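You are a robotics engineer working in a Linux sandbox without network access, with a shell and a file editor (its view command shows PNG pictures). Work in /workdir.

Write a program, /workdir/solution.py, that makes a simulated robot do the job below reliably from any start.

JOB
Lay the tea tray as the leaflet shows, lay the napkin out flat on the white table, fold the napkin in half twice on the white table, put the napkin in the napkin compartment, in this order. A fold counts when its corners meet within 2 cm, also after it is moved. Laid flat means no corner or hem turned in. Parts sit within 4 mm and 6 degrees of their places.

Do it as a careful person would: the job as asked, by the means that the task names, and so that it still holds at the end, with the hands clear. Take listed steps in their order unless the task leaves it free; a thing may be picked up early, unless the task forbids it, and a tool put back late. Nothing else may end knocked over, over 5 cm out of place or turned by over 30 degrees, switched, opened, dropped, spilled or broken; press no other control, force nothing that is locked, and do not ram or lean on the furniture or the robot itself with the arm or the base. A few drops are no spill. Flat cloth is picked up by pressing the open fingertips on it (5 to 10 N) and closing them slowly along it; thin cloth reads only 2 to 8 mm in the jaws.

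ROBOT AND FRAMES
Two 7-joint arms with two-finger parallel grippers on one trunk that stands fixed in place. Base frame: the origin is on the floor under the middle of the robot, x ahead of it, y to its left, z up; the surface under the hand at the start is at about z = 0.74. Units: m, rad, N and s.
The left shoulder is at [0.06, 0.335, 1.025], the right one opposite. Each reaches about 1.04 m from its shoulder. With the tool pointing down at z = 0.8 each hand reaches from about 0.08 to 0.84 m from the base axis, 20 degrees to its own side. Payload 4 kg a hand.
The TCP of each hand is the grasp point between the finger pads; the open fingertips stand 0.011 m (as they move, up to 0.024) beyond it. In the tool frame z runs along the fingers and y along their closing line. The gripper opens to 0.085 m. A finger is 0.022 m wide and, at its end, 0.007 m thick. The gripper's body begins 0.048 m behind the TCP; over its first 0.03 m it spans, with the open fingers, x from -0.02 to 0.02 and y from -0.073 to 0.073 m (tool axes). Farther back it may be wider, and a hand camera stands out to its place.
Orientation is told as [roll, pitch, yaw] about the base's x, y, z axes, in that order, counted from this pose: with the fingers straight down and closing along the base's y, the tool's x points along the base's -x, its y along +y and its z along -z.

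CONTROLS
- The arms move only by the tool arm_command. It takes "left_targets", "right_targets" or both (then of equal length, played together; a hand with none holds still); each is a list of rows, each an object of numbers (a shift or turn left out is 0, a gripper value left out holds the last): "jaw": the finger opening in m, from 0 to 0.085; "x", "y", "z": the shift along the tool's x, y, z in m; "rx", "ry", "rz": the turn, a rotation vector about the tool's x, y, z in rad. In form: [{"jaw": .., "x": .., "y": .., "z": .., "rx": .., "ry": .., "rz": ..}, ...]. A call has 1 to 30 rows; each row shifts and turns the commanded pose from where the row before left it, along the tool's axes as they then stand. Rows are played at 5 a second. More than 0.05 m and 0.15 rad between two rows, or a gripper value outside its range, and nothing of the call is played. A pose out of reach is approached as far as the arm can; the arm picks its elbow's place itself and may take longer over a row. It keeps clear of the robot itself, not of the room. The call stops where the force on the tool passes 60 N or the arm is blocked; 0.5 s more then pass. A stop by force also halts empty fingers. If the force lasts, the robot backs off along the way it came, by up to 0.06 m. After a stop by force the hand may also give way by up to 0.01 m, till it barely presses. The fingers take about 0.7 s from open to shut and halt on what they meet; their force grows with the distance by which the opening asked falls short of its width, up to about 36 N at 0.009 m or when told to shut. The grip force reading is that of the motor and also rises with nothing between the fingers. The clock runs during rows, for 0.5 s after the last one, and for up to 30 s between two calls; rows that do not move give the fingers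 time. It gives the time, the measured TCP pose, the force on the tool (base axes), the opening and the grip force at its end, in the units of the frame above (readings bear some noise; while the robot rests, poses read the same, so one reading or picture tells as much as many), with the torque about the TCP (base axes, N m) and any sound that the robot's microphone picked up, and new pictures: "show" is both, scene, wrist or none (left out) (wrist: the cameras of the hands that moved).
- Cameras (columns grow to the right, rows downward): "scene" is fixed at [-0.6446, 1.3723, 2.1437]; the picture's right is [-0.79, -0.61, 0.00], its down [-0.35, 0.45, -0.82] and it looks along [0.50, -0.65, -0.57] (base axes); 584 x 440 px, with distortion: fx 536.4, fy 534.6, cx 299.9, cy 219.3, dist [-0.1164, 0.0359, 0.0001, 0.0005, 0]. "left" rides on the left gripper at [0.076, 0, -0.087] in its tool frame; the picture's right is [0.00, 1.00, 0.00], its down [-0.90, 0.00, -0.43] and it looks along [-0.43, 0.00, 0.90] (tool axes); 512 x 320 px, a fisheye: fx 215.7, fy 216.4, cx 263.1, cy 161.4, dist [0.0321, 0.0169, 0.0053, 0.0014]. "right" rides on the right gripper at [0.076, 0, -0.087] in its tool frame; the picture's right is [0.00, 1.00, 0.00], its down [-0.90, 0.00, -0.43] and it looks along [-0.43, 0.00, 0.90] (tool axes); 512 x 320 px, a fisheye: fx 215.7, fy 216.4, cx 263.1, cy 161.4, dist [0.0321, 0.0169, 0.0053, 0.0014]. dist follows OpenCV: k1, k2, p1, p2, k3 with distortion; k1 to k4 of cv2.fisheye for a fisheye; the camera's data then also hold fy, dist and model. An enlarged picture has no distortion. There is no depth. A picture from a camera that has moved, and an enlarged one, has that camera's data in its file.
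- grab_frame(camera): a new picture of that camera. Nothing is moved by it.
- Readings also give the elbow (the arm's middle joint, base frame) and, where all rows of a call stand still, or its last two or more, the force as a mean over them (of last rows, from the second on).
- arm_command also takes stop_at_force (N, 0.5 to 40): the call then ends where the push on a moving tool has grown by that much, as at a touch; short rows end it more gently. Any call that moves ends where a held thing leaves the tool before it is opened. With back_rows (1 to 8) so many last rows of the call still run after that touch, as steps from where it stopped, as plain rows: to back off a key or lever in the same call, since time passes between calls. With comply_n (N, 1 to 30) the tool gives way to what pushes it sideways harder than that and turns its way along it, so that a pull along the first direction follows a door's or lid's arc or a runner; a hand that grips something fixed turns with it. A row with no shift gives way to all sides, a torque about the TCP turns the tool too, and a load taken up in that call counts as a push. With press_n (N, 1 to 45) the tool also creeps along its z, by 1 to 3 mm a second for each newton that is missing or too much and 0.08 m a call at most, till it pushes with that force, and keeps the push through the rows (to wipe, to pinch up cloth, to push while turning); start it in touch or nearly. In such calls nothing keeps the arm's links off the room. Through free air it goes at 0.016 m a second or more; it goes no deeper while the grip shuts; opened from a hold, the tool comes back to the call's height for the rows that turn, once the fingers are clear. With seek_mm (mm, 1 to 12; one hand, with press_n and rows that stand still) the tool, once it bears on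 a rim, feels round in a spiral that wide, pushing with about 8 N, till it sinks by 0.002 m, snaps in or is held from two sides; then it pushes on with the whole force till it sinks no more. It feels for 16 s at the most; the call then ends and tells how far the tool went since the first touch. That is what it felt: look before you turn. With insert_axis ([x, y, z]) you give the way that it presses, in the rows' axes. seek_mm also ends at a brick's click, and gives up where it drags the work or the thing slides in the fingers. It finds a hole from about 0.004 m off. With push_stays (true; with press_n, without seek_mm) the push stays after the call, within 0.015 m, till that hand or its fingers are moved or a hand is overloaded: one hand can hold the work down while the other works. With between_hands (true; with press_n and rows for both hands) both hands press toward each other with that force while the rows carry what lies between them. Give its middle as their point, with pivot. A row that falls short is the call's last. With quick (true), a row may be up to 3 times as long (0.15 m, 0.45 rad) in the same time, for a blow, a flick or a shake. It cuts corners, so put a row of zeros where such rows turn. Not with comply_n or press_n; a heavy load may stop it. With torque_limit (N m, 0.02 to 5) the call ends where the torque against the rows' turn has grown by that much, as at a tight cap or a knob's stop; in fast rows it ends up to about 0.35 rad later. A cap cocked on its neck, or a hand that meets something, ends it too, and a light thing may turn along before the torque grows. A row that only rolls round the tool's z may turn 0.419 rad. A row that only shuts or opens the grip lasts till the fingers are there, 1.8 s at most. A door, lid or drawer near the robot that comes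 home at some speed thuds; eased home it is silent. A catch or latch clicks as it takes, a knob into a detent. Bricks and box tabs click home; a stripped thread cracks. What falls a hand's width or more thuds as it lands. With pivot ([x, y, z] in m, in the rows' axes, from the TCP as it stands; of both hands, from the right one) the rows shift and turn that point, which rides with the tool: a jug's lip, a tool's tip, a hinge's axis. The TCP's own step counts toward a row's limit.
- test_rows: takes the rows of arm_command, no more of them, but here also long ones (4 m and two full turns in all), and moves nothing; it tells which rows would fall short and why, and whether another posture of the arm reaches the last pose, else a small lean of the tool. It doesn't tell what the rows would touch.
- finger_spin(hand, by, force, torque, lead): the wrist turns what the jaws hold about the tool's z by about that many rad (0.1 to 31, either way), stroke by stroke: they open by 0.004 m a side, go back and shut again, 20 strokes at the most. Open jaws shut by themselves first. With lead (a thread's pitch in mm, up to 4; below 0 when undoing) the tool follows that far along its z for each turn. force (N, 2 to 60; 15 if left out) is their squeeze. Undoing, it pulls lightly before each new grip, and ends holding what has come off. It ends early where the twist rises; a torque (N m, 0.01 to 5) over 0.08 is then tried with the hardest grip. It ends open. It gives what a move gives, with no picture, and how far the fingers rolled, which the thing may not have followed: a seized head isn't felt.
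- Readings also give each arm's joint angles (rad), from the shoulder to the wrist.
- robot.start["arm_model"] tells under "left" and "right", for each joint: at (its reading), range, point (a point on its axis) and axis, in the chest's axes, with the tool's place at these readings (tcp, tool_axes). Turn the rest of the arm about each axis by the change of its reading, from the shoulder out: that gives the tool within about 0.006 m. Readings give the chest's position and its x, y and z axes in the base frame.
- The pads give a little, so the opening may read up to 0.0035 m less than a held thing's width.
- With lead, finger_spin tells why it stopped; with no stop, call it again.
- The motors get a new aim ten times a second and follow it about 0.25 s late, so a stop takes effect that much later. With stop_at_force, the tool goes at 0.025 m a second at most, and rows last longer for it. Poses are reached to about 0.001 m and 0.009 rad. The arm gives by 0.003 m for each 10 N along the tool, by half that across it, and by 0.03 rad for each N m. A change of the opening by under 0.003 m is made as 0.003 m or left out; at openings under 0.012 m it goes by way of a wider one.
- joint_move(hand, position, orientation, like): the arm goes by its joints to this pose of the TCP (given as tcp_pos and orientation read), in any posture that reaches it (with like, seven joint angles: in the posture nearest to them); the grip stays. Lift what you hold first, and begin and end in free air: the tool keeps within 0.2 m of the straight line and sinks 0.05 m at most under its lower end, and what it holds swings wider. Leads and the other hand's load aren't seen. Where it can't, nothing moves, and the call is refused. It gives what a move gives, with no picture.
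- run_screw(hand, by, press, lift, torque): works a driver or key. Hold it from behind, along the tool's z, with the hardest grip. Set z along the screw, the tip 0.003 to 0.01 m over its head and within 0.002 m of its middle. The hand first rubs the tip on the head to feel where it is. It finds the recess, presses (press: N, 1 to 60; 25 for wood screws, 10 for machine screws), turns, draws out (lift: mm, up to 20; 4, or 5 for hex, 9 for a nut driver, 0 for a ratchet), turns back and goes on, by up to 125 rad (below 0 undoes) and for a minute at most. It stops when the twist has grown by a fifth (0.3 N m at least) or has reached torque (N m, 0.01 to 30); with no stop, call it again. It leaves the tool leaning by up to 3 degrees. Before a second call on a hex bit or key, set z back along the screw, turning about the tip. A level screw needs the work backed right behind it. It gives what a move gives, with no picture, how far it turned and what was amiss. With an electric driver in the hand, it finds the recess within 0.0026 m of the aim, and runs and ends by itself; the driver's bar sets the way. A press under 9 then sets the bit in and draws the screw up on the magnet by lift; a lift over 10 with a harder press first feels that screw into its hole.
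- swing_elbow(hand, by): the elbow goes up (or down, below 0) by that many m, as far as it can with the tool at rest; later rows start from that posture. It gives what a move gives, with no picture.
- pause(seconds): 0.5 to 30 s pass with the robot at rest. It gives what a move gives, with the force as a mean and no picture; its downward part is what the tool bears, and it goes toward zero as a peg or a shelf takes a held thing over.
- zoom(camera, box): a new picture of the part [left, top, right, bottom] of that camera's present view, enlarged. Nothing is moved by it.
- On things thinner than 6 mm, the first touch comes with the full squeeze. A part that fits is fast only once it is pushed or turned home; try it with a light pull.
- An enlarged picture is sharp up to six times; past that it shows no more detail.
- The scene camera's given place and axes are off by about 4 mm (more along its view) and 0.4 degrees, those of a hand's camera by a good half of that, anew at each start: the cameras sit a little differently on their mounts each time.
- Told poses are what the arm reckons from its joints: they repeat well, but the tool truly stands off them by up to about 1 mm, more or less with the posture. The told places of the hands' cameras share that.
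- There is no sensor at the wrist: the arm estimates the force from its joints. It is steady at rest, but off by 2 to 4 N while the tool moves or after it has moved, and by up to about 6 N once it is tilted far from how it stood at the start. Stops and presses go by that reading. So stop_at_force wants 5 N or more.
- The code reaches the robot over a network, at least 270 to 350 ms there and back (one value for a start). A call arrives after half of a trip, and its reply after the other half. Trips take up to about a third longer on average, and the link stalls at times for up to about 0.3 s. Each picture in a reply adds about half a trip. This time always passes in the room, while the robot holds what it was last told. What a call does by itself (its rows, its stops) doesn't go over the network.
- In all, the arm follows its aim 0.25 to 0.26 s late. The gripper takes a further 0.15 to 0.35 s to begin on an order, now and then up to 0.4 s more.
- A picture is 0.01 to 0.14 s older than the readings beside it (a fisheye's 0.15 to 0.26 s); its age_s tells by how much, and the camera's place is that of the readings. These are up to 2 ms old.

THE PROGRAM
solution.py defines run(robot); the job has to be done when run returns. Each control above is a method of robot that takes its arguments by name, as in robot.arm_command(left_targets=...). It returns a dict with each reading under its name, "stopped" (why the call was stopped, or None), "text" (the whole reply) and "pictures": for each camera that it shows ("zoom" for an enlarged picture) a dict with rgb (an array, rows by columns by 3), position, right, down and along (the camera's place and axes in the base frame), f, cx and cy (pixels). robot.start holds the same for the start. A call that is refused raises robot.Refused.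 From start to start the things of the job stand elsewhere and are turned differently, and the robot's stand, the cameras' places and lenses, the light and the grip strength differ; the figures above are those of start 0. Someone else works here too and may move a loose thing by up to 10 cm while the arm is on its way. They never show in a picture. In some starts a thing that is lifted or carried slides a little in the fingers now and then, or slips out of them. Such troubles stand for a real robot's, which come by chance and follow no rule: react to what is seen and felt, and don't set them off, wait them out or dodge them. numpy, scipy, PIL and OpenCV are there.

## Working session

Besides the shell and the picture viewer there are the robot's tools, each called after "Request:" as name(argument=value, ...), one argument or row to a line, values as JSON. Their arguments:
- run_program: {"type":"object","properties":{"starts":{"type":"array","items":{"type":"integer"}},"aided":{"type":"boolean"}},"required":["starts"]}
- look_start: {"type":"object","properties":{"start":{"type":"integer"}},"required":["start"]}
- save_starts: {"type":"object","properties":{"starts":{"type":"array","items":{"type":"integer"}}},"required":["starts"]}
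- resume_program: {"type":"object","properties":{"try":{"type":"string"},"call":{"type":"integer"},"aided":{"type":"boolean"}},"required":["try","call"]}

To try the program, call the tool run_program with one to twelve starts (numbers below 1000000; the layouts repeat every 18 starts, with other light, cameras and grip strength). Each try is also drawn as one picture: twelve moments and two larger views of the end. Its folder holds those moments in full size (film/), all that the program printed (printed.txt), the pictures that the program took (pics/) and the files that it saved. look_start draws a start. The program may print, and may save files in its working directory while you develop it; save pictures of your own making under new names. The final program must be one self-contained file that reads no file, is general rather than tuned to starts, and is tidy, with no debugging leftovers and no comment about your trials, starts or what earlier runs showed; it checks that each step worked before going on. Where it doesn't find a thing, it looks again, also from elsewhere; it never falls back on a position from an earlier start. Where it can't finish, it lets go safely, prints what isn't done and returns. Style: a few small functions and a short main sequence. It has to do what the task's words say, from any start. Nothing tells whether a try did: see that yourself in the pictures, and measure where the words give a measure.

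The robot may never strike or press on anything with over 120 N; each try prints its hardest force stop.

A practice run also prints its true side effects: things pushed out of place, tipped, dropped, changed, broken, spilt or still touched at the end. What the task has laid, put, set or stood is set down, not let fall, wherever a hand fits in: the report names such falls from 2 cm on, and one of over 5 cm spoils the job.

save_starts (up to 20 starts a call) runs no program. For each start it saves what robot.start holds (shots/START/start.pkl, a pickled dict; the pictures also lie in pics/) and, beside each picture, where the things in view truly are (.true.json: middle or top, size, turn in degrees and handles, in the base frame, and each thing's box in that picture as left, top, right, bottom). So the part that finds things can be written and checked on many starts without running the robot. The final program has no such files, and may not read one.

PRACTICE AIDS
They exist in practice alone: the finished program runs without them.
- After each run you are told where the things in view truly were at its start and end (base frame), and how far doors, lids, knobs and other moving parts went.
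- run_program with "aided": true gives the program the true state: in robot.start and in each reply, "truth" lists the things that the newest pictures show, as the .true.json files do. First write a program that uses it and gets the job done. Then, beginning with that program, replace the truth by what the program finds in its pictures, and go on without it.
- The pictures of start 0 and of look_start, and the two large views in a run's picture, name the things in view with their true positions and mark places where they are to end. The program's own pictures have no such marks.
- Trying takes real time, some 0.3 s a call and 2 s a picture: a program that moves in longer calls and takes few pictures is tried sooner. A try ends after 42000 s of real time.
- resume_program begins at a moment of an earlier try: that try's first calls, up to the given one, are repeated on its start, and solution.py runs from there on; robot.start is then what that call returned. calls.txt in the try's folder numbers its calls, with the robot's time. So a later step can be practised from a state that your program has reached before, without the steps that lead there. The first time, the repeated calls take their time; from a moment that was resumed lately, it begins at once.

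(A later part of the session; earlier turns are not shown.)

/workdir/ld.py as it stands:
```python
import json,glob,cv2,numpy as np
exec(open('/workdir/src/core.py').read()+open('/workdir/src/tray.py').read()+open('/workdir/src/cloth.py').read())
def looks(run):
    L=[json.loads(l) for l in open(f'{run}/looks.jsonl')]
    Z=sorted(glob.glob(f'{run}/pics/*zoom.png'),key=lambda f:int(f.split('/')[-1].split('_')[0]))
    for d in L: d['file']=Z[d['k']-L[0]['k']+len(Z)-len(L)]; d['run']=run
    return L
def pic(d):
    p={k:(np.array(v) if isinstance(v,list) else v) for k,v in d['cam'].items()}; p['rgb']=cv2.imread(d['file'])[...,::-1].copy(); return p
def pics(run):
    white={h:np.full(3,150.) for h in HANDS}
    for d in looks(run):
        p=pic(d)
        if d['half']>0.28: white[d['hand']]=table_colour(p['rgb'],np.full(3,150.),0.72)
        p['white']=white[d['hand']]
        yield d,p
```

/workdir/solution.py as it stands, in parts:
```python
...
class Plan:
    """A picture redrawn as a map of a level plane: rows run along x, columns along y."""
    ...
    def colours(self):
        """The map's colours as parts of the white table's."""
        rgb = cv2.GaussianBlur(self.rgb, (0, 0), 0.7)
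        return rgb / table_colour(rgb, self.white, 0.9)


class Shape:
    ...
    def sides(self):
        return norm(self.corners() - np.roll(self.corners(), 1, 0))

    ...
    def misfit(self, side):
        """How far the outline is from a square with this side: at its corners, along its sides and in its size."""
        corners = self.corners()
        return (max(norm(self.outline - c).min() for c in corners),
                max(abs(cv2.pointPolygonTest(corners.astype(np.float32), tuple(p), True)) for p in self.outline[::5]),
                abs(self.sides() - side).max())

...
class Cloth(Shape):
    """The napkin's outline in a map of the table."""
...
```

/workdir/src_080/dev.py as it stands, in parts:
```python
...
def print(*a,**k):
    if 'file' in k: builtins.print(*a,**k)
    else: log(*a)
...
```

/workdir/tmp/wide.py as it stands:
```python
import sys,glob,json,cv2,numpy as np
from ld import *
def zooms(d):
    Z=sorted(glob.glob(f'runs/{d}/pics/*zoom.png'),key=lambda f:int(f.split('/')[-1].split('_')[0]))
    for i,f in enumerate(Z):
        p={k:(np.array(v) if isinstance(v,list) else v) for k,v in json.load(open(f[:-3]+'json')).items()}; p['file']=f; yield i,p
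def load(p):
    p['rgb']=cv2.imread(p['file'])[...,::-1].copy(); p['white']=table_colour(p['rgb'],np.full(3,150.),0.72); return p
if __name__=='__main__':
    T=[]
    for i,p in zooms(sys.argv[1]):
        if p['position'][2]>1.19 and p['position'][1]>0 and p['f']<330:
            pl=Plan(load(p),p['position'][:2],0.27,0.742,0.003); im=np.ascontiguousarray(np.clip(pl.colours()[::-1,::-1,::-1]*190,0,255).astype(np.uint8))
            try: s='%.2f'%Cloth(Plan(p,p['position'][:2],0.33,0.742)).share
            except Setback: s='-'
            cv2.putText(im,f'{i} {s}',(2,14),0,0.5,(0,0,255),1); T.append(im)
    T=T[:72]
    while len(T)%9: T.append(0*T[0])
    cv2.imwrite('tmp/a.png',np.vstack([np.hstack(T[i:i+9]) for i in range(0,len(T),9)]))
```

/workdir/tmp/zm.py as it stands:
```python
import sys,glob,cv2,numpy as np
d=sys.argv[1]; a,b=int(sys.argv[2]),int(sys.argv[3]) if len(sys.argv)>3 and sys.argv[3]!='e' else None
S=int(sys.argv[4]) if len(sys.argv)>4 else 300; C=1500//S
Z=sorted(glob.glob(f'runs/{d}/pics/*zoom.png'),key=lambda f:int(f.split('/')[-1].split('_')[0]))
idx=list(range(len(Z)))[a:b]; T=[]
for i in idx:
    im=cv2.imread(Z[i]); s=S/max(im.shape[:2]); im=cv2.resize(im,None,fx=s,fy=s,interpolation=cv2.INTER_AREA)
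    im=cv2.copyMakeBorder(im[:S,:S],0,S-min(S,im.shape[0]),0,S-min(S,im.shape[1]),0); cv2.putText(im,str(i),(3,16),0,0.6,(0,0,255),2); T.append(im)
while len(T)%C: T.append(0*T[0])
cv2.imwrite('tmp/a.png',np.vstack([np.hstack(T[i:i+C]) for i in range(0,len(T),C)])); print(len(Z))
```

```bash
cd /workdir; sed -n 800,1100p solution.py
```

```text
Spot = namedtuple("Spot", "xy closing turn slide leeway", defaults=(0.0, np.zeros(2), 0.3))


def tip_spot(tip, inward, deeper, crosswise):
    """Where to pinch a tip, across or along it, so that both fingers press on it; it is to be turned until it points inward."""
    inset = max(np.clip(0.026 / np.tan(min(tip.angle, 2.5) / 2), 0.026, 0.04) + deeper, 0 if crosswise else 0.046)
    return Spot(tip.xy + inset * tip.inward, heading(tip.inward) + crosswise * np.pi / 2, wrap(heading(inward) - heading(tip.inward)))


def slope(length, last=0.012):
    """The way (how far before its end, how high) on which hanging cloth is drawn onto the table."""
    return [(length + 0.08, length + 0.017), (length + 0.012, length - 0.008), (0.052, last + 0.02), (0, last)]


def comb(run, last=0.012):
    """The same from beyond the table's edge, which combs out what is turned under at the trailing hem."""
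    return [(run - 0.08, 0.29), (run + 0.045, 0.29), (run + 0.045, 0.17), (run - 0.05, 0.11), (run - 0.15, 0.045), (0, last)]


class Hands:
    """The ways in which the two hands work on cloth."""

    def __init__(self, rig, tray):
        self.rig, self.tray = rig, tray
        self.tea_things = np.array([(*(tray + p.place), 0, 0, p.radius + 0.003, FLOOR_Z + p.seat + p.height) for p in PARTS])

    def parked(self, hand):
        return Pose(np.array([0.42, 0.58 if hand == "left" else self.tray[1] - 0.2, 1.0]), SIDE[hand] * np.pi, jaw=0.085)

    def clear(self):
        """Take the empty hands up and aside."""
        rig = self.rig
        rig.attempt({h: [raised(rig.pose(h), max(0, TABLE_Z + 0.17 - rig.pose(h).p[2])), self.parked(h)] for h in HANDS})
        rig.settle(0.9)

    def room(self, pose):
        """How far a hand keeps from the leaflet behind and from the things on the tray."""
        balls, radii = hand_balls(pose), HAND_BALLS[:, 3]
        leaflet = 0.82 * (self.tray[0] + 0.18 - balls[:, 0]) + 0.57 * (balls[:, 2] - TABLE_Z)
        return min((leaflet - radii).min(), clearance(np.c_[balls, radii], self.tea_things))

    def grips(self, hand, spot, z, yaw=None):
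        """The best poses in which a hand can touch a spot, each with a cost."""
        turns = [(wrap(spot.closing + np.pi / 2, 0, np.pi) + off * spot.leeway + k * np.pi, abs(off) * (spot.leeway > 0))
                 for off in np.linspace(-1, 1, 5 if spot.leeway else 1) for k in range(-2, 3)]
        grips = []
        for turn, off in turns if yaw is None else [(yaw, 0)]:
            for pitch in np.radians(np.arange(-40, 41, 4)):
                pose = fingertips_on(spot.xy, z, turn, pitch)
                twist = abs(turn - mid_yaw(hand, pose)), abs(turn + spot.turn - mid_yaw(hand, pose))
                if (twist[0] < 2.8 or yaw is not None) and all(NEAR < norm(arm_span(hand, p)) < REACH and self.room(p) > 0.005 for p in (pose, shifted(pose, spot.slide))):
                    grips.append((0.5 * abs(pitch) + pitch ** 2 + off + 0.03 * twist[0] + 3 * max(0, twist[1] - 2.5), pose))
        return sorted(grips, key=lambda g: g[0])[:50]

    def choose_grips(self, spots, z, holder=None, yaws=None):
        options = {h: self.grips(h, s, z, yaws and yaws[h]) for h, s in spots.items()}
        if not all(options.values()):
            raise OutOfReach("the napkin is out of a hand's reach")
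        if holder:
            options[holder] = [(0, self.rig.pose(holder))]
        if len(options) == 1:
            return {h: grips[0][1] for h, grips in options.items()}
        pairs = [(a[0] + b[0] + 40 * max(0, 0.02 - hand_gap(a[1], b[1])), a[1], b[1]) for a in options["left"] for b in options["right"]]
        best = dict(zip(HANDS, min(pairs, key=lambda p: p[0])[1:]))
        return {h: best[h] for h in spots}

    def touch(self, spots, z, jaw=0.0):
        """Bring the fingertips to just over the spots."""
        grips = {h: raised(g, -1.5 * jaw ** 2)._replace(jaw=jaw) for h, g in self.choose_grips(spots, z).items()}
        self.rig.move({h: [raised(g, 0.08), raised(g, 0.015), g] for h, g in grips.items()})
        return grips

    def lift_off(self, hands, height=0.08):
        self.rig.attempt({h: [raised(self.rig.pose(h), height)] for h in hands})

    def pinch(self, spots, jaw=0.036, press=7, holder=None):
        """Press the open fingertips on the spots and shut them slowly; tells the poses in which the hands are to carry."""
        rig = self.rig
        on_tray = any(all(abs(spot.xy - self.tray) < TRAY / 2) for spot in spots.values())
        grips = self.choose_grips(spots, (FLOOR_Z if on_tray else TABLE_Z) + 0.001, holder)
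        places = {**{h: rig.pose(h) for h in HANDS if h == holder}, **grips}
        span = places["left"].p - places["right"].p if len(places) == 2 else np.zeros(3)
        rows, ways = {}, {}
        for hand, grip in grips.items():
            R = axes(grip)
            touch = grip._replace(p=grip.p + R[:, 2] * 1.3 * jaw ** 2, jaw=jaw)
            aside = SIDE[hand] * unit(span)[:2]
            ways[hand] = [shifted(touch, 0.05 * aside, 0.13), raised(touch, 0.05), raised(touch, 0.012), raised(touch, 0.001)]
            give = -R[:2, 1] @ aside * jaw / 16
            rows[hand] = [STILL] * 6 + [{**STILL, "jaw": float(j), "y": float(give)} for j in np.linspace(jaw, 0, 9)[1:]] + [STILL] * 2
        try:
            rig.move(ways)
        except Setback as setback:
            raise OutOfReach(setback) from None
        if rig.play(rows, press_n=press):
            rig.play({h: [{**STILL, "jaw": float(j)} for j in np.linspace(rig.width(h), 0, 5)[1:]] + [STILL] * 2 for h in grips}, press_n=6)
        self.lift_off(grips, 0.03)
        return {h: Pose(rig.pose(h).p, wrap(spots[h].closing + np.pi / 2, grips[h].yaw, np.pi) + spots[h].turn) for h in grips}

    def press_open(self, hands, way, jaw, slide):
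        """Press the shut fingertips down and iron the cloth by opening them, while the hands slide along way."""
        rows = {}
        for hand in hands:
            along = float(axes(self.rig.pose(hand))[:2, 1] @ way)
            first = min(slide, jaw / 2)
            rows[hand] = ([STILL] * 5 + [{**STILL, "jaw": float(j), "y": along * first / 8} for j in np.linspace(0, jaw, 9)[1:]]
                          + [{**STILL, "y": along * (slide - first) / 4}] * 4)
        self.rig.play(rows, press_n=7.5)
        self.lift_off(hands)

    def check_hold(self, hands):
        for hand in hands:
            if not ONE_LAYER <= self.rig.width(hand) < 0.02:
                raise Setback(f"the {hand} hand has no proper hold of the napkin")

    def span(self):
        return norm(fingertips(self.rig.pose("left")) - fingertips(self.rig.pose("right")))

    def side_by_side(self, carry, x, y_right):
        """End poses for both hands in a line along y, as far apart as they are now."""
        ys = {"right": y_right, "left": y_right + self.span() - 0.002}
        return {h: pose._replace(p=np.array([x, ys[h], 0])) for h, pose in carry.items()}

    def stretch(self, span):
        """Part the hands up to this span, or till the cloth is taut; tells by how much."""
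        rig, before = self.rig, self.span()
        away = unit(rig.pose("left").p - rig.pose("right").p)[:2]
        if span > before + 0.005 and rig.attempt({"left": [shifted(rig.pose("left"), away * (span - before))]}, step=0.01, stop_at_force=5):
            rig.go("left", shifted(rig.pose("left"), -0.012 * away))
        self.check_hold(HANDS)
        return self.span() - before

    def hang(self, tops, lift):
        """Lift the cloth and take the hands to these poses; two keep their distance as they swing round."""
        starts = {h: raised(self.rig.pose(h), lift) for h in tops}
        ways = {h: [starts[h]] for h in tops}
        for s in (0.25, 0.5, 0.75) if len(tops) == 2 else ():
            poses = {h: blend(starts[h], tops[h], s) for h in HANDS}
            chord = (fingertips(poses["left"]) - fingertips(poses["right"]))[:2]
            for h in HANDS:
                ways[h].append(shifted(poses[h], SIDE[h] * unit(chord) * (self.span() - 0.002 - norm(chord)) / 2))
        self.rig.move({h: ways[h] + [tops[h]] for h in tops})
        self.check_hold(tops)

    def drape(self, ends, way, descent, span=None):
        """Hang the cloth from the hands and draw it onto the table, so that it trails taut behind their end poses."""
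        paths = {h: [end._replace(p=at(end.p[:2] - back * way, TABLE_Z + TIPS + up)) for back, up in descent] for h, end in ends.items()}
        self.hang({h: path[0] for h, path in paths.items()}, descent[0][1] * (0.36 if len(ends) == 2 else 0.95))
        if span:
            gain = self.stretch(span)
            paths["left"] = [shifted(pose, gain * Y) for pose in paths["left"]]
        self.rig.move({h: path[1:] for h, path in paths.items()}, step=0.03)

    def let_go(self, hands, way=(0, 0)):
        """Open the fingers and draw them off the cloth."""
        ways = {}
        for hand in hands:
            pose = opened(self.rig.pose(hand), 0.03)
            clear = pose._replace(p=pose.p - 0.035 * axes(pose)[:, 2] + at(0.008 * np.array(way), 0))
            ways[hand] = [pose, shifted(pose, 0.002 * np.array(way)), clear, raised(clear, 0.05)]
        self.rig.move(ways)


class Napkin(Hands):
    """Spreads the napkin, on the free table between the tray and the table's left end."""

    def __init__(self, rig, tray, edge):
        super().__init__(rig, tray)
        self.clear()
        self.edge = edge or self.find_edge(tray + [-0.2, 0.5], 0.13)
        self.front, self.back = self.edge + 0.04, min(tray[0] + 0.15, 0.7)
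        self.right = tray[1] + 0.18
        self.middle = np.array([self.back - NAPKIN / 2, self.right + NAPKIN / 2])
        self.last_hem = np.zeros(2)
        self.apex_crosswise = cycle((True, False))

    # ---- looking

    def find_edge(self, xy, half):
        self.rig.go("left", viewpoint("left", np.maximum(xy + 0.1 * X, [0.42, 0]), 0.4, np.pi))
        return table_edge(Plan(self.rig.look("left", at(xy, TABLE_Z), 1.45 * half), xy, half, TABLE_Z))

    def glance(self, hand, xy, half, z=TABLE_Z + 0.002):
        return Cloth(Plan(self.rig.look(hand, at(xy, z), half), xy, half * 1.1, z))

    def see(self, hand, xy, half, z=TABLE_Z + 0.002, aside=0.0):
        self.rig.go(hand, viewpoint(hand, xy + aside * Y, min(0.46, 0.1 + 1.4 * half), SIDE[hand] * np.pi))
        return self.glance(hand, xy, half, z)

    def find(self):
        """Find the whole napkin, with both hands empty."""
        self.clear()
        for xy in self.middle + np.array([[0, 0.05], [0, 0.3], [-0.05, -0.2]]):
            try:
                cloth = self.see("left", xy, 0.3)
                if self.edge - 0.02 < cloth.centre[0] and cloth.centre[1] < self.right + 0.58:
                    return cloth if abs(cloth.outline - xy).max() < 0.29 else self.see("left", cloth.centre, 0.3)
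            except Setback as setback:
                print("Looking for the napkin:", setback)
        raise Setback("the napkin was not found")

    def recover(self):
        """Lay down whatever the hands still hold, well inside the table."""
        rig = self.rig
        holding = [h for h in HANDS if ONE_LAYER <= rig.width(h) < 0.02]
        for hand in HANDS:
            if hand not in holding:
                rig.attempt({hand: [raised(rig.pose(hand), 0.002)._replace(jaw=max(0.04, rig.width(hand)))]})
                rig.attempt({hand: [raised(rig.pose(hand), max(0, TABLE_Z + 0.17 - rig.pose(hand).p[2])), self.parked(hand)]})
        if holding:
            poses = {h: rig.pose(h) for h in holding}
            shift = self.middle - np.mean([p.p[:2] for p in poses.values()], 0)
            rig.attempt({h: [raised(p, 0.04), shifted(p, shift, 0.04), shifted(p, shift + 0.05 * X, TABLE_Z + 0.04 - p.p[2])] for h, p in poses.items()})
            rig.attempt({h: [rig.pose(h)._replace(jaw=0.04), raised(rig.pose(h), 0.1)] for h in holding})

    # ---- spreading

    def take_tip(self, hand, look, inward, holder=None, top_only=False):
        """Pinch the tip that look finds; after a miss again and farther in. For the top layer alone, the way of pinching changes each time."""
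        for deeper in (0.012, 0.02, 0.04, 0.04) if top_only else (0.0, 0.012, 0.024):
            carry = self.pinch({hand: tip_spot(look(), inward, deeper, not top_only or next(self.apex_crosswise))}, holder=holder)
            if FIRM <= self.rig.width(hand) < (TWO_LAYERS if top_only else 0.02):
                return carry
            self.rig.go(hand, raised(self.rig.pose(hand), -0.02))
            self.let_go([hand])
        raise Setback(f"the {hand} hand could not take a corner")

    def untangle(self):
        """The tip that trails behind a hand is a corner, and behind a corner trails the opposite one. Laid down by
        these two the napkin is a triangle, whose apex shares a hem with either."""
        rig = self.rig
        end = np.array([np.clip(0.46, self.front + 0.09, self.back - 0.12), self.right + 0.4])

        def handiest():
            tips = sorted(self.find().tips(), key=lambda t: t.angle - t.xy @ favoured
                          + 20 * np.clip(max(self.right - t.xy[1], self.front - t.xy[0], t.xy[0] - self.back), 0, 0.1))
            return next((t for t in tips if self.grips("left", tip_spot(t, -Y, 0.0, True), TABLE_Z)), tips[0])

        def trailing():
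            return self.see("right", end - 0.26 * Y, 0.19).tip_far_from(end)

        def apex():
            return self.see("left", base + 0.1 * X, 0.2, aside=self.right + 0.24 - base[1]).tip_far_from(base - X)

        for favoured, least in ((2 * (Y - X), 0.315), (-6 * Y, 0.315), (-6 * Y, 0.28), (-6 * Y, 0.25)):
            self.drape({"left": self.take_tip("left", handiest, -Y)["left"]._replace(p=at(end, 0))}, Y, slope(0.35))
            if norm(trailing().xy - end) > least:
                break
            self.let_go(["left"], Y)
        else:
            raise Setback("the napkin would not come loose")
        carry = {"left": rig.pose("left")._replace(tilt=np.zeros(2)), **self.take_tip("right", trailing, Y, "left")}
        ends = self.side_by_side(carry, max(self.front + 0.02, 0.35), self.right + 0.02)
        self.drape(ends, -X, slope(0.175), 0.325)
        self.let_go(["left"], -X)
        base = (ends["left"].p + ends["right"].p)[:2] / 2
        carry = {"right": carry["right"]._replace(yaw=carry["right"].yaw + np.pi / 4)}
        carry.update(self.take_tip("left", apex, -X - Y, "right", top_only=True))
        self.drape(self.side_by_side(carry, self.back, self.right + 0.027), X, comb(self.back - self.edge), 0.22)
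        self.let_go(HANDS, X)
        self.last_hem = -X

    def lay_by(self, hem):
        """Pinch both ends of a hem, lay the napkin out behind it the same side up, and iron the pinches open."""
        along = unit(hem.left - hem.right)
        across = np.array([along[1], -along[0]])
        way, span = -np.sign(hem.inward @ across) * X, NAPKIN - 0.03
        x = self.back - 0.04 if way[0] > 0 else self.edge + 0.075
        carry = self.pinch({h: Spot(xy - 0.015 * SIDE[h] * along + 0.027 * hem.inward, heading(across), -heading(across)) for h, xy in zip(HANDS, hem)})
        if not all(FIRM <= self.rig.width(h) < 0.02 for h in HANDS):
            self.last_hem = hem.inward
            self.rig.move({h: [raised(self.rig.pose(h), -0.029)] for h in HANDS})
            self.press_open(HANDS, -hem.inward, 0.036, 0.018)
            raise Setback("a hand missed its end of the hem")
        self.last_hem = -way
        spots = {h: Spot(end.p[:2], 0.0, slide=0.025 * way) for h, end in self.side_by_side(carry, x, self.right + 0.015).items()}
        ends = self.choose_grips(spots, TABLE_Z + 0.001, yaws={h: carry[h].yaw for h in HANDS})
        self.drape(ends, way, comb(x - self.edge, 0.022) if way[0] > 0 else slope(0.23, 0.022), span)
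        poses = {h: self.rig.pose(h) for h in HANDS}
        self.rig.move({h: [shifted(p, -0.004 * way, -0.009), shifted(p, -0.016 * way, ends[h].p[2] - p.p[2])] for h, p in poses.items()}, step=0.008)
        self.press_open(HANDS, way, 0.036, 0.038)

    def lay_by_best_hem(self, cloth, bent):
        """Lay the napkin out anew by the best hem in reach; tells whether there was one.
        The far hem and the right one let it be combed, which straightens bent corners if they trail."""
        def cost(flaw, hem):
            along = unit(hem.left - hem.right)
            uncombed = hem.inward @ [along[1], -along[0]] > 0
            held = sum(min(norm(c.xy - hem.left), norm(c.xy - hem.right)) < 0.06 for c in bent)
            return flaw + 0.6 * held + 3 * (hem.inward @ self.last_hem > 0.7) + (cloth.share > 0.85) * uncombed * (0.9 + 0.2 * hem.inward[0])

        for _, hem in sorted(cloth.hems(), key=lambda h: cost(*h)):
            try:
                self.lay_by(hem)
                return True
            except OutOfReach:
                self.recover()
        return False

    def unbend(self, corner):
        """Take a corner that stands up by its faces, carry it inward and press its crease the other way."""
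```

```bash
cd /workdir; sed -n 1100,1375p solution.py
```

```text
        """Take a corner that stands up by its faces, carry it inward and press its crease the other way."""
        rig, inward = self.rig, corner.inward
        hand, hinge = "left" if inward[1] < 0 else "right", corner.xy + max(corner.gap, 0.0095) * inward
        self.clear()
        grip = raised(self.touch({hand: Spot(hinge, heading(inward), slide=0.075 * inward, leeway=0)}, TABLE_Z + 0.003, 0.032)[hand], 0.0015)
        rig.go(hand, *[grip._replace(jaw=jaw) for jaw in (0.022, 0.014, 0.006, 0, 0, 0)])
        if rig.width(hand) >= ONE_LAYER:
            way = [shifted(grip, on * inward, up)._replace(jaw=None) for on, up in ((0.008, 0.018), (0.03, 0.028), (0.055, 0.018), (0.075, 0.003))]
            rig.go(hand, *way, step=0.015)
            rig.play({hand: [STILL] * 6}, press_n=8)
            self.lift_off([hand], 0.02)
            rig.go(hand, *way[2::-1], step=0.015)
        rig.go(hand, rig.pose(hand)._replace(jaw=0.03), raised(rig.pose(hand), 0.002), raised(rig.pose(hand), 0.08))

    def bent_corners(self, cloth, limit):
        """Look at each corner from right above; tells those that end short by more than the limit."""
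        points = sorted(cloth.corners(), key=lambda c: heading(c - cloth.centre))
        corners = [self.see("left", xy, 0.075).corner(xy, unit(np.mean(points, 0) - xy)) for xy in points]
        return [corner for corner in corners if corner.gap > limit]

    def spread(self):
        """Work on the napkin till it is seen to lie flat. Corners are unbent for as long as that helps; then it is laid out anew."""
        fruitless, lays_due, last_gaps = 0, 0, np.inf
        for count in range(SPREAD_TRIES):
            leeway = 0.00025 * max(0, count - SPREAD_TRIES / 2)
            try:
                cloth = self.find()
                bent = self.bent_corners(cloth, 0.0078 + leeway) if cloth.share > 0.88 else []
                if not bent and all(np.less(cloth.misfit(NAPKIN), np.array([0.012, 0.0095, 0.014]) + leeway)):
                    return cloth
                gaps = sum(corner.gap for corner in bent)
                if gaps > last_gaps - 0.003:
                    lays_due = 2
                if bent and lays_due <= 0:
                    last_gaps = gaps
                    for corner in bent:
                        self.unbend(corner)
                    continue
                fruitless += 2 if cloth.share < 0.7 else 1 if cloth.share < 0.85 else 0.7
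                lays_due, last_gaps = lays_due - 1, np.inf
                if fruitless > (5 if cloth.share < 0.85 else 7.5) or cloth.share < 0.48 or not self.lay_by_best_hem(cloth, bent):
                    fruitless = lays_due = 0
                    self.untangle()
            except Setback as setback:
                print("Spreading the napkin:", setback)
                self.recover()
        raise Setback("the napkin would not lie flat")


# ---------------------------------------------------------------- folding and stowing the napkin

# The doubled napkin lies a little askew, so that its near right corners hang over the table's edge and can be taken by their faces.
SKEW, STRIP_OVERHANG, SQUARE_OVERHANG = 0.2, 0.025, 0.022
ALONG, ACROSS = toward(np.pi / 2 - SKEW), toward(-SKEW)

# A grip by the faces: the way that the fingers point, their lean, how far they reach in, and how low they pass under the corner.
Bite = namedtuple("Bite", "way lean depth under")
STRIP_BITE = Bite(ALONG, 0.7, 0.023, 0.042)
SQUARE_BITES = {"left": Bite(toward(0.13 - np.pi / 2), 0.9, 0.023, 0.042), "right": Bite(toward(np.pi / 2 - 0.13), 0.8, 0.019, 0.033)}

# The first fold's way down: how far before the end, how high, how far the fingers lean back.
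DESCENT = ((0.175, 0.14, 0), (0.175, 0.075, 0.2), (0.1, 0.04, 0.45), (0.03, 0.02, 0.65), (0.012, 0.013, 0.65), (0, 0.008, 0.65))
# The second fold's way over: the part of the way, the height, the part of the right hand's half turn, the left hand's lean.
FLIP = ((0.03, 0.02, 0, 0.6), (0.12, 0.045, 0.1, 0.3), (0.32, 0.07, 0.35, -0.1), (0.52, 0.08, 0.6, -0.4),
        (0.77, 0.06, 0.85, -0.55), (0.93, 0.028, 1, -0.55), (1, 0.011, 1, -0.55))
# The way down into the compartment: how far before the end, how high.
DRAPE = ((0.085, 0.118), (0.03, 0.04), (0.012, 0.018), (0, 0.012))


def face_grip(hand, xy, up, way, lean):
    """The pose that has the shut fingertips over a point, closing along way and leaning that way."""
    return leaned(Pose(at(xy, TABLE_Z + up + TIPS), wrap(heading(way) + np.pi / 2, SIDE[hand] * np.pi, np.pi)), lean * way)


def crease_grip(xy, up, turn, lean=0.65):
    """The right hand's pose on the first crease, leaning outward as far as it reaches and, past that, along the crease."""
    for tilt in [-a * ACROSS for a in np.arange(lean, 0.25, -0.03)] + [-min(lean, 0.25) * ACROSS + b * ALONG for b in np.arange(0, 1, 0.03)]:
        pose = leaned(Pose(at(xy, TABLE_Z + up + TIPS), -SKEW - np.pi * (0.5 + turn)), tilt)
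        if norm(arm_span("right", pose)) < REACH:
            break
    return pose


class Folder(Napkin):
    """Folds the flat napkin and puts it in its compartment; leeway is added to what the checks of the folds allow."""

    def __init__(self, rig, tray, edge, leeway):
        super().__init__(rig, tray, edge)
        self.leeway = leeway

    def take_measure(self, cloth):
        """Find out how the left camera sits, and with it just where the table ends."""
        self.rig.calibrate("left", at(cloth.centre, TABLE_Z + 0.002), 0.2, Cloth)
        self.edge = self.find_edge(np.array([self.edge, self.right + 0.34]), 0.05)

    def fold_once(self, cloth, corner):
        """Pinch up both ends of a middle thread, comb the hanging halves over the table's edge and lay them down; the right hand
        keeps its hold. The weave gives along one diagonal, so the thread is taken that puts the striped corner far right or near left."""
        rig = self.rig
        striped = cloth.striped_hem(X) + cloth.striped_hem(Y)
        ends = cloth.middle_thread(Y if striped.prod() < 0 else X, 0.016)
        closing = heading(ends[0] - ends[1]) - np.pi / 2
        carry = self.pinch({h: Spot(xy, closing, -closing - SKEW, leeway=0) for h, xy in zip(HANDS, ends)}, jaw=0.042, press=9)
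        self.check_hold(HANDS)
        right = corner + 0.122 * ACROSS + 0.016 * ALONG
        left = right + (self.span() - 0.002) * ALONG
        paths = {"left": [leaned(carry["left"]._replace(p=at(left - back * ACROSS, TABLE_Z + TIPS + up)), -lean * ACROSS) for back, up, lean in DESCENT],
                 "right": [crease_grip(right - back * ACROSS, up, 0, lean) for back, up, lean in DESCENT]}
        self.hang({h: path[0] for h, path in paths.items()}, 0.05)
        rig.move({h: path[1:] for h, path in paths.items()}, step=0.03)
        self.check_hold(HANDS)
        wide = opened(rig.pose("left"), 0.03)
        rig.go("left", wide, *[shifted(wide, back * ACROSS, up) for back, up in ((0.012, 0.008), (0.025, 0.02), (0.025, 0.07))])
        return self.see("left", corner + NAPKIN * (ALONG / 2 + ACROSS / 4), 0.18)

    def take_by_faces(self, hand, corner, out, bite, most=0.005):
        """Bring a finger up under a corner that points along out over the table's edge, and shut the other on it.
        A hold thicker than most has rumpled the corner and is taken again."""
        rig = self.rig

        def grip(depth, up=0.0, jaw=0.085):
            return opened(face_grip(hand, np.array([self.edge - 0.014, (corner + depth * bite.way)[1]]), 0.002 + up, bite.way, bite.lean), jaw)

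        over = shifted(grip(-0.007, 0.07), -0.035 * X)
        upright = leaned(shifted(over, 0.08 * bite.way, 0.1), -bite.lean * bite.way)
        rig.go(hand, shifted(upright, -0.14 * bite.way) if hand == "right" else upright, over)
        for last in (False, True):
            corner = self.glance(hand, corner, 0.06).corner_near(corner, unit(out))
            beyond, under = shifted(grip(-0.015, -bite.under), -0.01 * X), grip(bite.depth - 0.006, -bite.under)
            rig.go(hand, beyond, step=0.03)
            rig.go(hand, under, *[grip(bite.depth + jaw / 16, 0, jaw) for jaw in np.linspace(0.085, -0.017, 13).clip(0)], step=0.012)
            if last or ONE_LAYER <= rig.width(hand) < most:
                break
            rig.go(hand, *[grip(bite.depth, 0, jaw) for jaw in np.linspace(0.01, 0.085, 8)], under, beyond, over, step=0.015)
        self.check_hold([hand])
        return corner

    def fold_twice(self, strip, corner):
        """Carry the right end of the doubled napkin over onto its left end."""
        rig = self.rig
        target = strip.farthest(ALONG - ACROSS)
        corner = self.take_by_faces("left", corner, -ALONG - ACROSS, STRIP_BITE)
        starts = {h: fingertips(rig.pose(h))[:2] for h in HANDS}

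        def carry(steps):
            ends = {h: target + ((starts[h] - corner) @ ACROSS + aside) * ACROSS - depth * ALONG
                    for h, aside, depth in (("left", 0.004, STRIP_BITE.depth), ("right", 0.005, 0.012))}
            xy = {h: [starts[h] + s * (ends[h] - starts[h]) for s, *_ in steps] for h in HANDS}
            rig.move({"left": [face_grip("left", c, up, ALONG, lean) for c, (_, up, _, lean) in zip(xy["left"], steps)],
                      "right": [crease_grip(c - 0.008 * np.sin(np.pi * s) * ACROSS, up + 0.004, turn) for c, (s, up, turn, _) in zip(xy["right"], steps)]}, step=0.018)
            self.check_hold(HANDS)

        for steps in (FLIP[:4], FLIP[4:5]):
            carry(steps)
            target = self.glance("left", target, 0.06).corner_near(target, unit(ALONG - ACROSS))
        carry(FLIP[5:6])
        carry(FLIP[6:])
        self.let_go(["right"])
        self.let_go(["left"])
        self.clear()
        return self.see("left", target + NAPKIN / 4 * (ACROSS - ALONG), 0.13, TABLE_Z + 0.005)

    def check_folds(self, square):
        """Layers that have shifted on each other make the outline longer than half a hem, or notch its corner."""
        over = square.sides() - NAPKIN / 2
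        faults = (over.max(), (over[:2] + over[2:]).max() / 2, -over.min(), square.misfit(NAPKIN / 2)[0])
        if any(np.greater(faults, np.array([0.0085, 0.006, 0.014, 0.009]) + self.leeway)):
            raise Setback("the corners of the folded napkin do not meet")

    def fold(self, cloth):
        self.take_measure(cloth)
        corner = np.array([self.edge - STRIP_OVERHANG, max(0.02, self.right - 0.01, 0.31 - 0.8 * self.edge)])
        strip = self.fold_once(self.find(), corner)
        if abs(strip.share - 0.5) > 0.05 or strip.overhang(-ACROSS) > 0.008 + self.leeway:
            raise Setback("the first fold is not in the middle")
        square = self.fold_twice(strip, corner)
        self.check_folds(square)
        return square

    def slide(self, corner, along):
        """Press the folded napkin with the open fingers and slide it so that its four corners hang over the table's edge."""
        start = corner - 0.058 * along + 0.042 * turned(along, -np.pi / 2)
        end = np.array([self.edge - SQUARE_OVERHANG + 0.042, max(start[1], 0.6 - 0.9 * self.edge)])
        turn = wrap(np.pi / 2 - heading(along))
        self.touch({"left": Spot(start, heading(along), turn, end - start, 0)}, TABLE_Z + 0.009, 0.075)
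        pose = self.rig.pose("left")
        slide = self.rig.rows({"left": [shifted(pose, end - start)._replace(yaw=pose.yaw + turn)]}, 0.006)
        self.rig.play({"left": [STILL] * 6 + slide["left"] + [STILL]}, press_n=7)
        self.lift_off(["left"])
        return self.see("left", end + 0.026 * X - 0.01 * Y, 0.13, TABLE_Z + 0.005)

    def slide_to_edge(self, square):
        """Slide the folded napkin till its near side overhangs. As that side droops, its place is reckoned from the far one."""
        depth = None
        for _ in range(4):
            along = unit(np.subtract(*square.middle_line(Y)))
            across = turned(along, -np.pi / 2)
            far = max(square.corners(), key=lambda c: c @ (along + across))
            depth = depth or (far - square.corner_near(square.farthest(along - across), unit(along - across))) @ across
            corner = far - depth * across
            if abs(corner[0] - self.edge + SQUARE_OVERHANG) < 0.005 and abs(along[0]) < 0.05:
                return square, far - NAPKIN / 4 * (along + across)
            square = self.slide(corner, along)
        raise Setback("the folded napkin would not slide to the table's edge")

    def stow(self, square, compartment):
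        """Both hands take the napkin's near side, the left one at its four corners, and drape it into the compartment.
        The right hand then holds the layers down while the left one draws out from under them."""
        rig, leans = self.rig, {"left": 0.7, "right": 0.5}
        square, centre = self.slide_to_edge(square)
        for hand in HANDS:
            out = SIDE[hand] * Y - X
            self.take_by_faces(hand, square.farthest(out), out, SQUARE_BITES[hand], 0.005 if hand == "left" else 0.02)
        starts = {h: fingertips(rig.pose(h))[:2] - 0.001 * SIDE[h] * Y for h in HANDS}
        shift = compartment - centre - 0.005 * X
        legs = [([(0.005 * X, 0.03), (0.06 * X, 0.17)], 0.02)]
        legs += [([(offset, 0.17)], 0.025) for offset in np.linspace(0.06 * X, shift + 0.1 * X, 4)[1:]]
        for stops, step in legs + [([(shift + back * X, up) for back, up in DRAPE], 0.012)]:
            rig.move({h: [face_grip(h, starts[h] + offset, up, SQUARE_BITES[h].way, leans[h]) for offset, up in stops] for h in HANDS}, step)
            self.check_hold(HANDS)
        self.let_go(["right"], -Y)
        pin = face_grip("right", starts["left"] + shift + [0.008, -0.045], 0.02, Y, 0.4)._replace(jaw=0.0)
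        rig.go("right", raised(pin, 0.05), pin)
        rig.play({"right": [STILL] * 8}, press_n=6, push_stays=True)
        self.let_go(["left"])
        self.lift_off(["right"])
        self.clear()
        square = self.see("right", compartment, 0.13, FLOOR_Z + 0.005)
        if not 0.2 < square.share < 0.29 or (abs(square.outline - compartment) > COMPARTMENT / 2).any():
            raise Setback("the napkin does not lie folded in its compartment")


# ---------------------------------------------------------------- the job

def put_napkin_away(rig, tray):
    """Lay the napkin flat, fold it twice and stow it; after a setback all three are done anew."""
    napkin = None
    for count in range(5):
        napkin = Folder(rig, tray.xy, napkin and napkin.edge, 0.0015 * count)
        cloth = napkin.spread()
        try:
            square = napkin.fold(cloth)
            tray.measure()
            napkin.stow(square, tray.compartment())
            return
        except Setback as setback:
            print("Folding and stowing the napkin:", setback)
            napkin.recover()
    raise Setback("the napkin could not be folded and stowed")


def check_tray(tray):
    """Look once more at the parts that show from above, and set right any that has been shifted."""
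    tray.measure()
    for part in PARTS:
        if all(other.on != part.name for other in PARTS):
            tray.lay(part)


def run(robot):
    rig = Rig(robot)
    left_to_do = ["lay the tea tray", "lay the napkin flat, fold it twice and put it in its compartment", "check the tray"]
    try:
        rig.settle()
        rig.go("left", Pose(np.array([0.42, 0.5, 1.05]), np.pi, jaw=0.085))
        tray = Tray(rig)
        for part in PARTS:
            tray.lay(part)
        left_to_do.pop(0)
        put_napkin_away(rig, tray)
        left_to_do.pop(0)
        check_tray(tray)
        print("The tray is laid and the folded napkin lies in its compartment.")
    except Setback as setback:
        print(f"Stopped, as {setback}. Not done:", "; ".join(left_to_do))
    rig.attempt({h: [raised(rig.pose(h), max(0.02, TABLE_Z + 0.3 - rig.pose(h).p[2]))._replace(jaw=0.085)] for h in HANDS})
```

```bash
cd /workdir; cat > tmp/flatcheck.py <<'EOF'
import sys,glob,json,cv2,numpy as np
sys.path.insert(0,'.'); sys.path.insert(0,'tmp')
from wide import zooms, load
import importlib.util
spec=importlib.util.spec_from_file_location('sol','solution.py'); S=importlib.util.module_from_spec(spec); spec.loader.exec_module(S)
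T=[]
for s in range(213,222):
    d=f'080_start{s}'
    last=None; first_flat=None
    for i,p in zooms(d):
        if p['position'][2]>1.19 and p['position'][1]>0 and p['f']<330:
            try: c=S.Cloth(S.Plan(load(p),p['position'][:2],0.33,0.742))
            except S.Setback: continue
            if c.share>0.88: last=(i,p,c)
    i,p,c=last
    pl=S.Plan(p,c.centre,0.2,0.742,0.0008)
    im=np.ascontiguousarray(np.clip(pl.colours()[::-1,::-1,::-1]*190,0,255).astype(np.uint8))
    m=np.round(np.array(c.misfit(S.NAPKIN))*1000,1)
    print(s,i,'share %.3f'%c.share,'sides',np.round(c.sides()*1000),'misfit',m)
    cv2.putText(im,f'{s} #{i}',(4,20),0,0.7,(0,0,255),2); T.append(im)
cv2.imwrite('tmp/flat9.png',np.vstack([np.hstack(T[i:i+3]) for i in range(0,9,3)]))
EOF
PYTHONPATH=.:$PYTHONPATH python3 tmp/flatcheck.py
```

```text
213 99 share 1.007 sides [276. 273. 274. 274.] misfit [9.5 5.3 1.8]
214 64 share 0.986 sides [274. 272. 269. 268.] misfit [3.1 6.2 5.7]
215 134 share 0.954 sides [263. 270. 261. 274.] misfit [ 8.1  7.  12.7]
216 174 share 0.988 sides [269. 274. 270. 274.] misfit [7.2 4.7 4.9]
217 94 share 0.982 sides [271. 266. 276. 270.] misfit [5.8 3.7 8.1]
218 90 share 1.006 sides [280. 275. 267. 274.] misfit [5.  3.6 6.8]
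219 110 share 0.960 sides [277. 264. 263. 268.] misfit [ 5.9  5.3 11.4]
220 60 share 1.002 sides [272. 274. 272. 275.] misfit [4.5 4.9 2.2]
221 136 share 0.956 sides [268. 268. 266. 265.] misfit [3.8 3.1 8.8]
```

View /workdir/tmp/flat9.png

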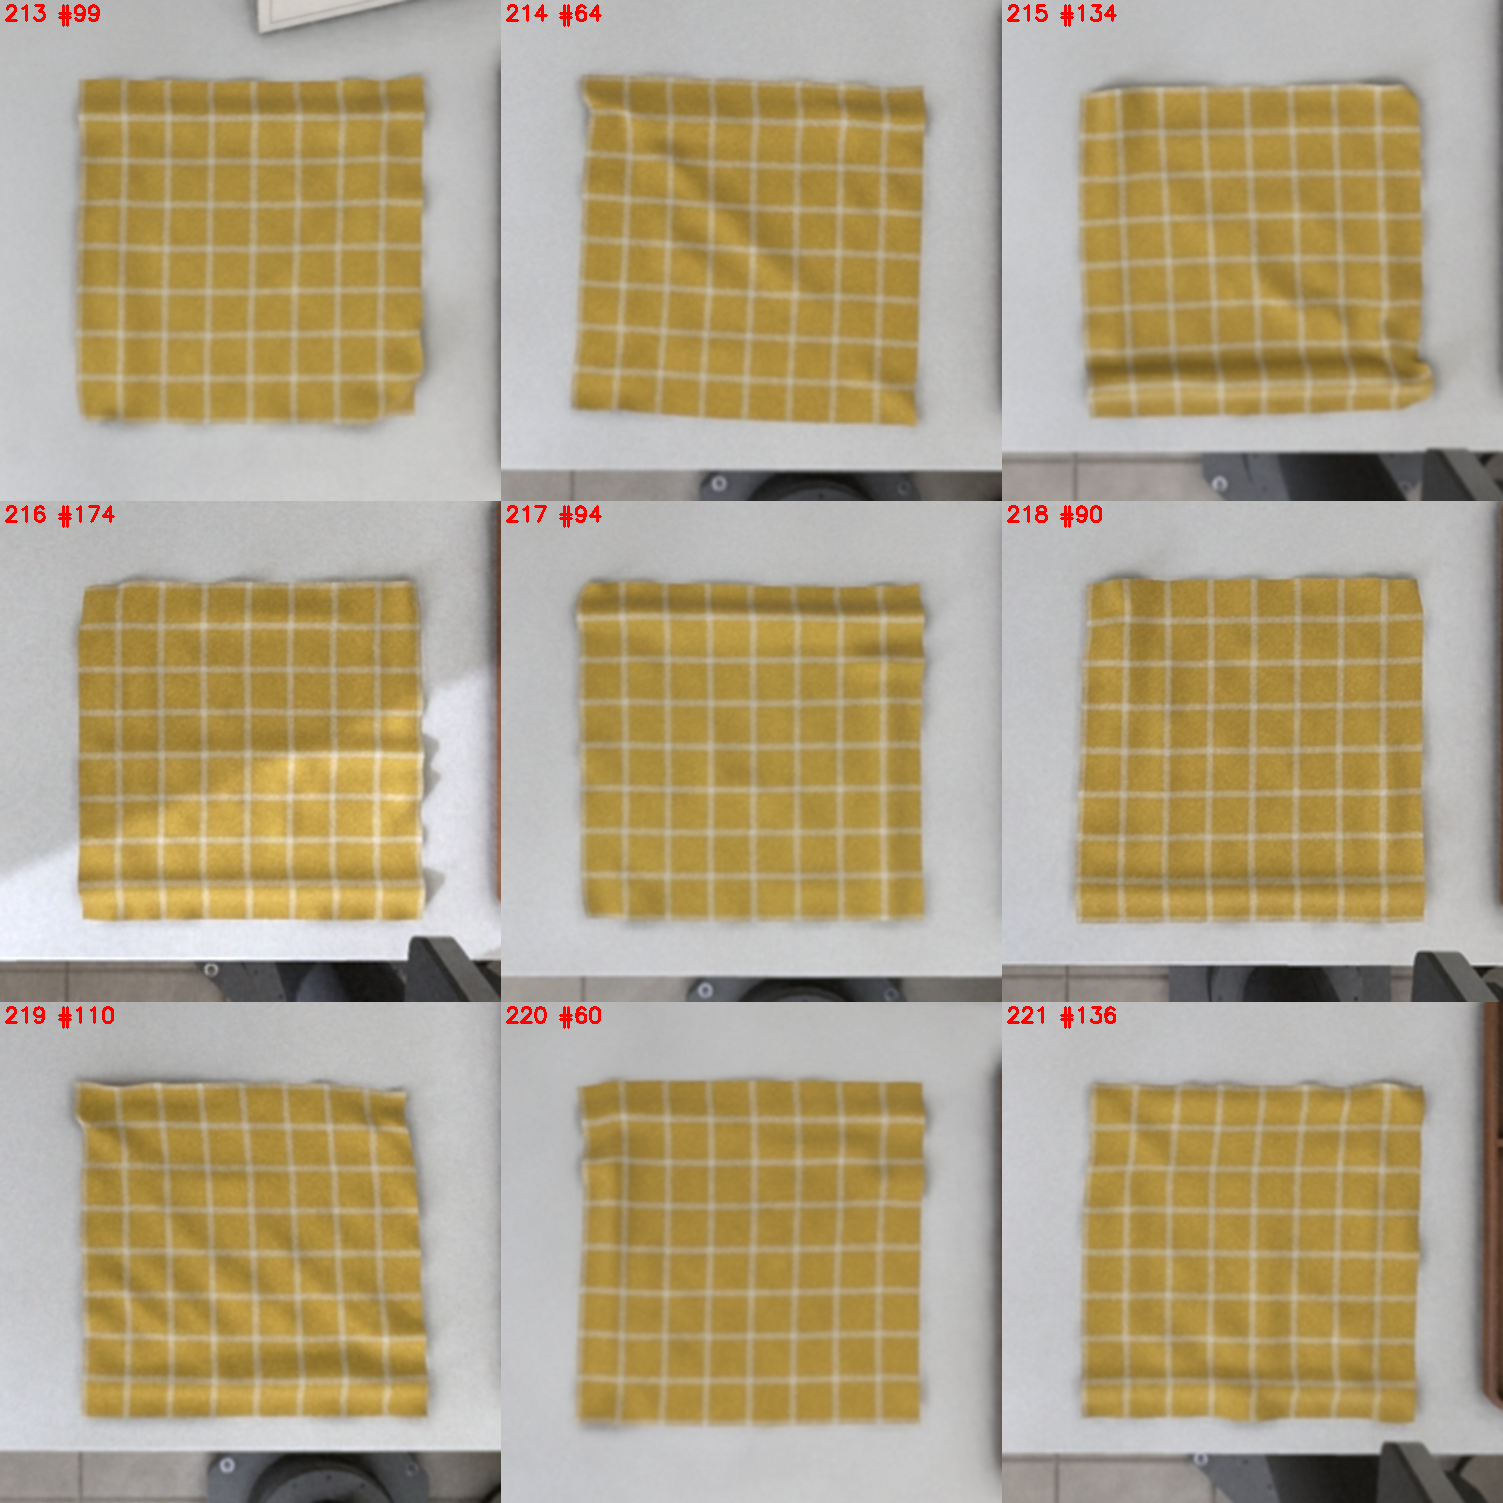

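```bash
cd /workdir; python3 tmp/zm.py 080_start215 125 145 300; cp tmp/a.png tmp/c215.png; cat > tmp/flat215.py <<'EOF'
import sys,numpy as np,cv2
sys.path.insert(0,'.'); sys.path.insert(0,'tmp')
from wide import zooms, load
import importlib.util
spec=importlib.util.spec_from_file_location('sol','solution.py'); S=importlib.util.module_from_spec(spec); spec.loader.exec_module(S)
for i,p in zooms('080_start215'):
    if p['position'][2]>1.19 and p['position'][1]>0 and p['f']<330:
        try: c=S.Cloth(S.Plan(load(p),p['position'][:2],0.33,0.742))
        except S.Setback: continue
        print(i,p['file'].split('/')[-1],'%.3f'%c.share,np.round(np.array(c.misfit(S.NAPKIN))*1000,1))
EOF
PYTHONPATH=.:$PYTHONPATH python3 tmp/flat215.py
```

```text
149
48 193_zoom.png 0.221 [ 19.1  36.1 225.8]
49 196_zoom.png 0.222 [ 23.1  41.9 233.2]
51 209_zoom.png 0.368 [101.2  64.9 143.9]
53 221_zoom.png 0.450 [ 18.4  16.4 168.6]
58 261_zoom.png 0.858 [21.8 13.5 42. ]
59 274_zoom.png 0.963 [22.8 15.3 12.8]
64 290_zoom.png 0.965 [24.6 17.4 13.1]
69 314_zoom.png 0.978 [9.3 7.5 7.4]
74 337_zoom.png 1.005 [5.6 4.1 4.4]
83 357_zoom.png 1.008 [5.7 3.9 4.7]
89 391_zoom.png 0.276 [  6.    5.1 136.8]
90 394_zoom.png 0.276 [  6.1   4.4 137. ]
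92 405_zoom.png 0.315 [ 19.5  15.5 151.9]
94 417_zoom.png 0.468 [ 33.9  20.1 114.2]
98 448_zoom.png 0.783 [  9.9  44.5 130. ]
99 461_zoom.png 0.779 [ 5.   6.1 97.9]
100 473_zoom.png 0.938 [ 8.7  5.8 39.5]
105 495_zoom.png 0.966 [6.9 6.6 6.8]
110 515_zoom.png 0.982 [10.7  6.1  8.7]
115 537_zoom.png 0.955 [ 9.   5.2 32.3]
120 560_zoom.png 0.891 [11.1 11.5 40.4]
125 582_zoom.png 0.955 [ 7.8  7.3 13.2]
134 601_zoom.png 0.954 [ 8.1  7.  12.7]
```

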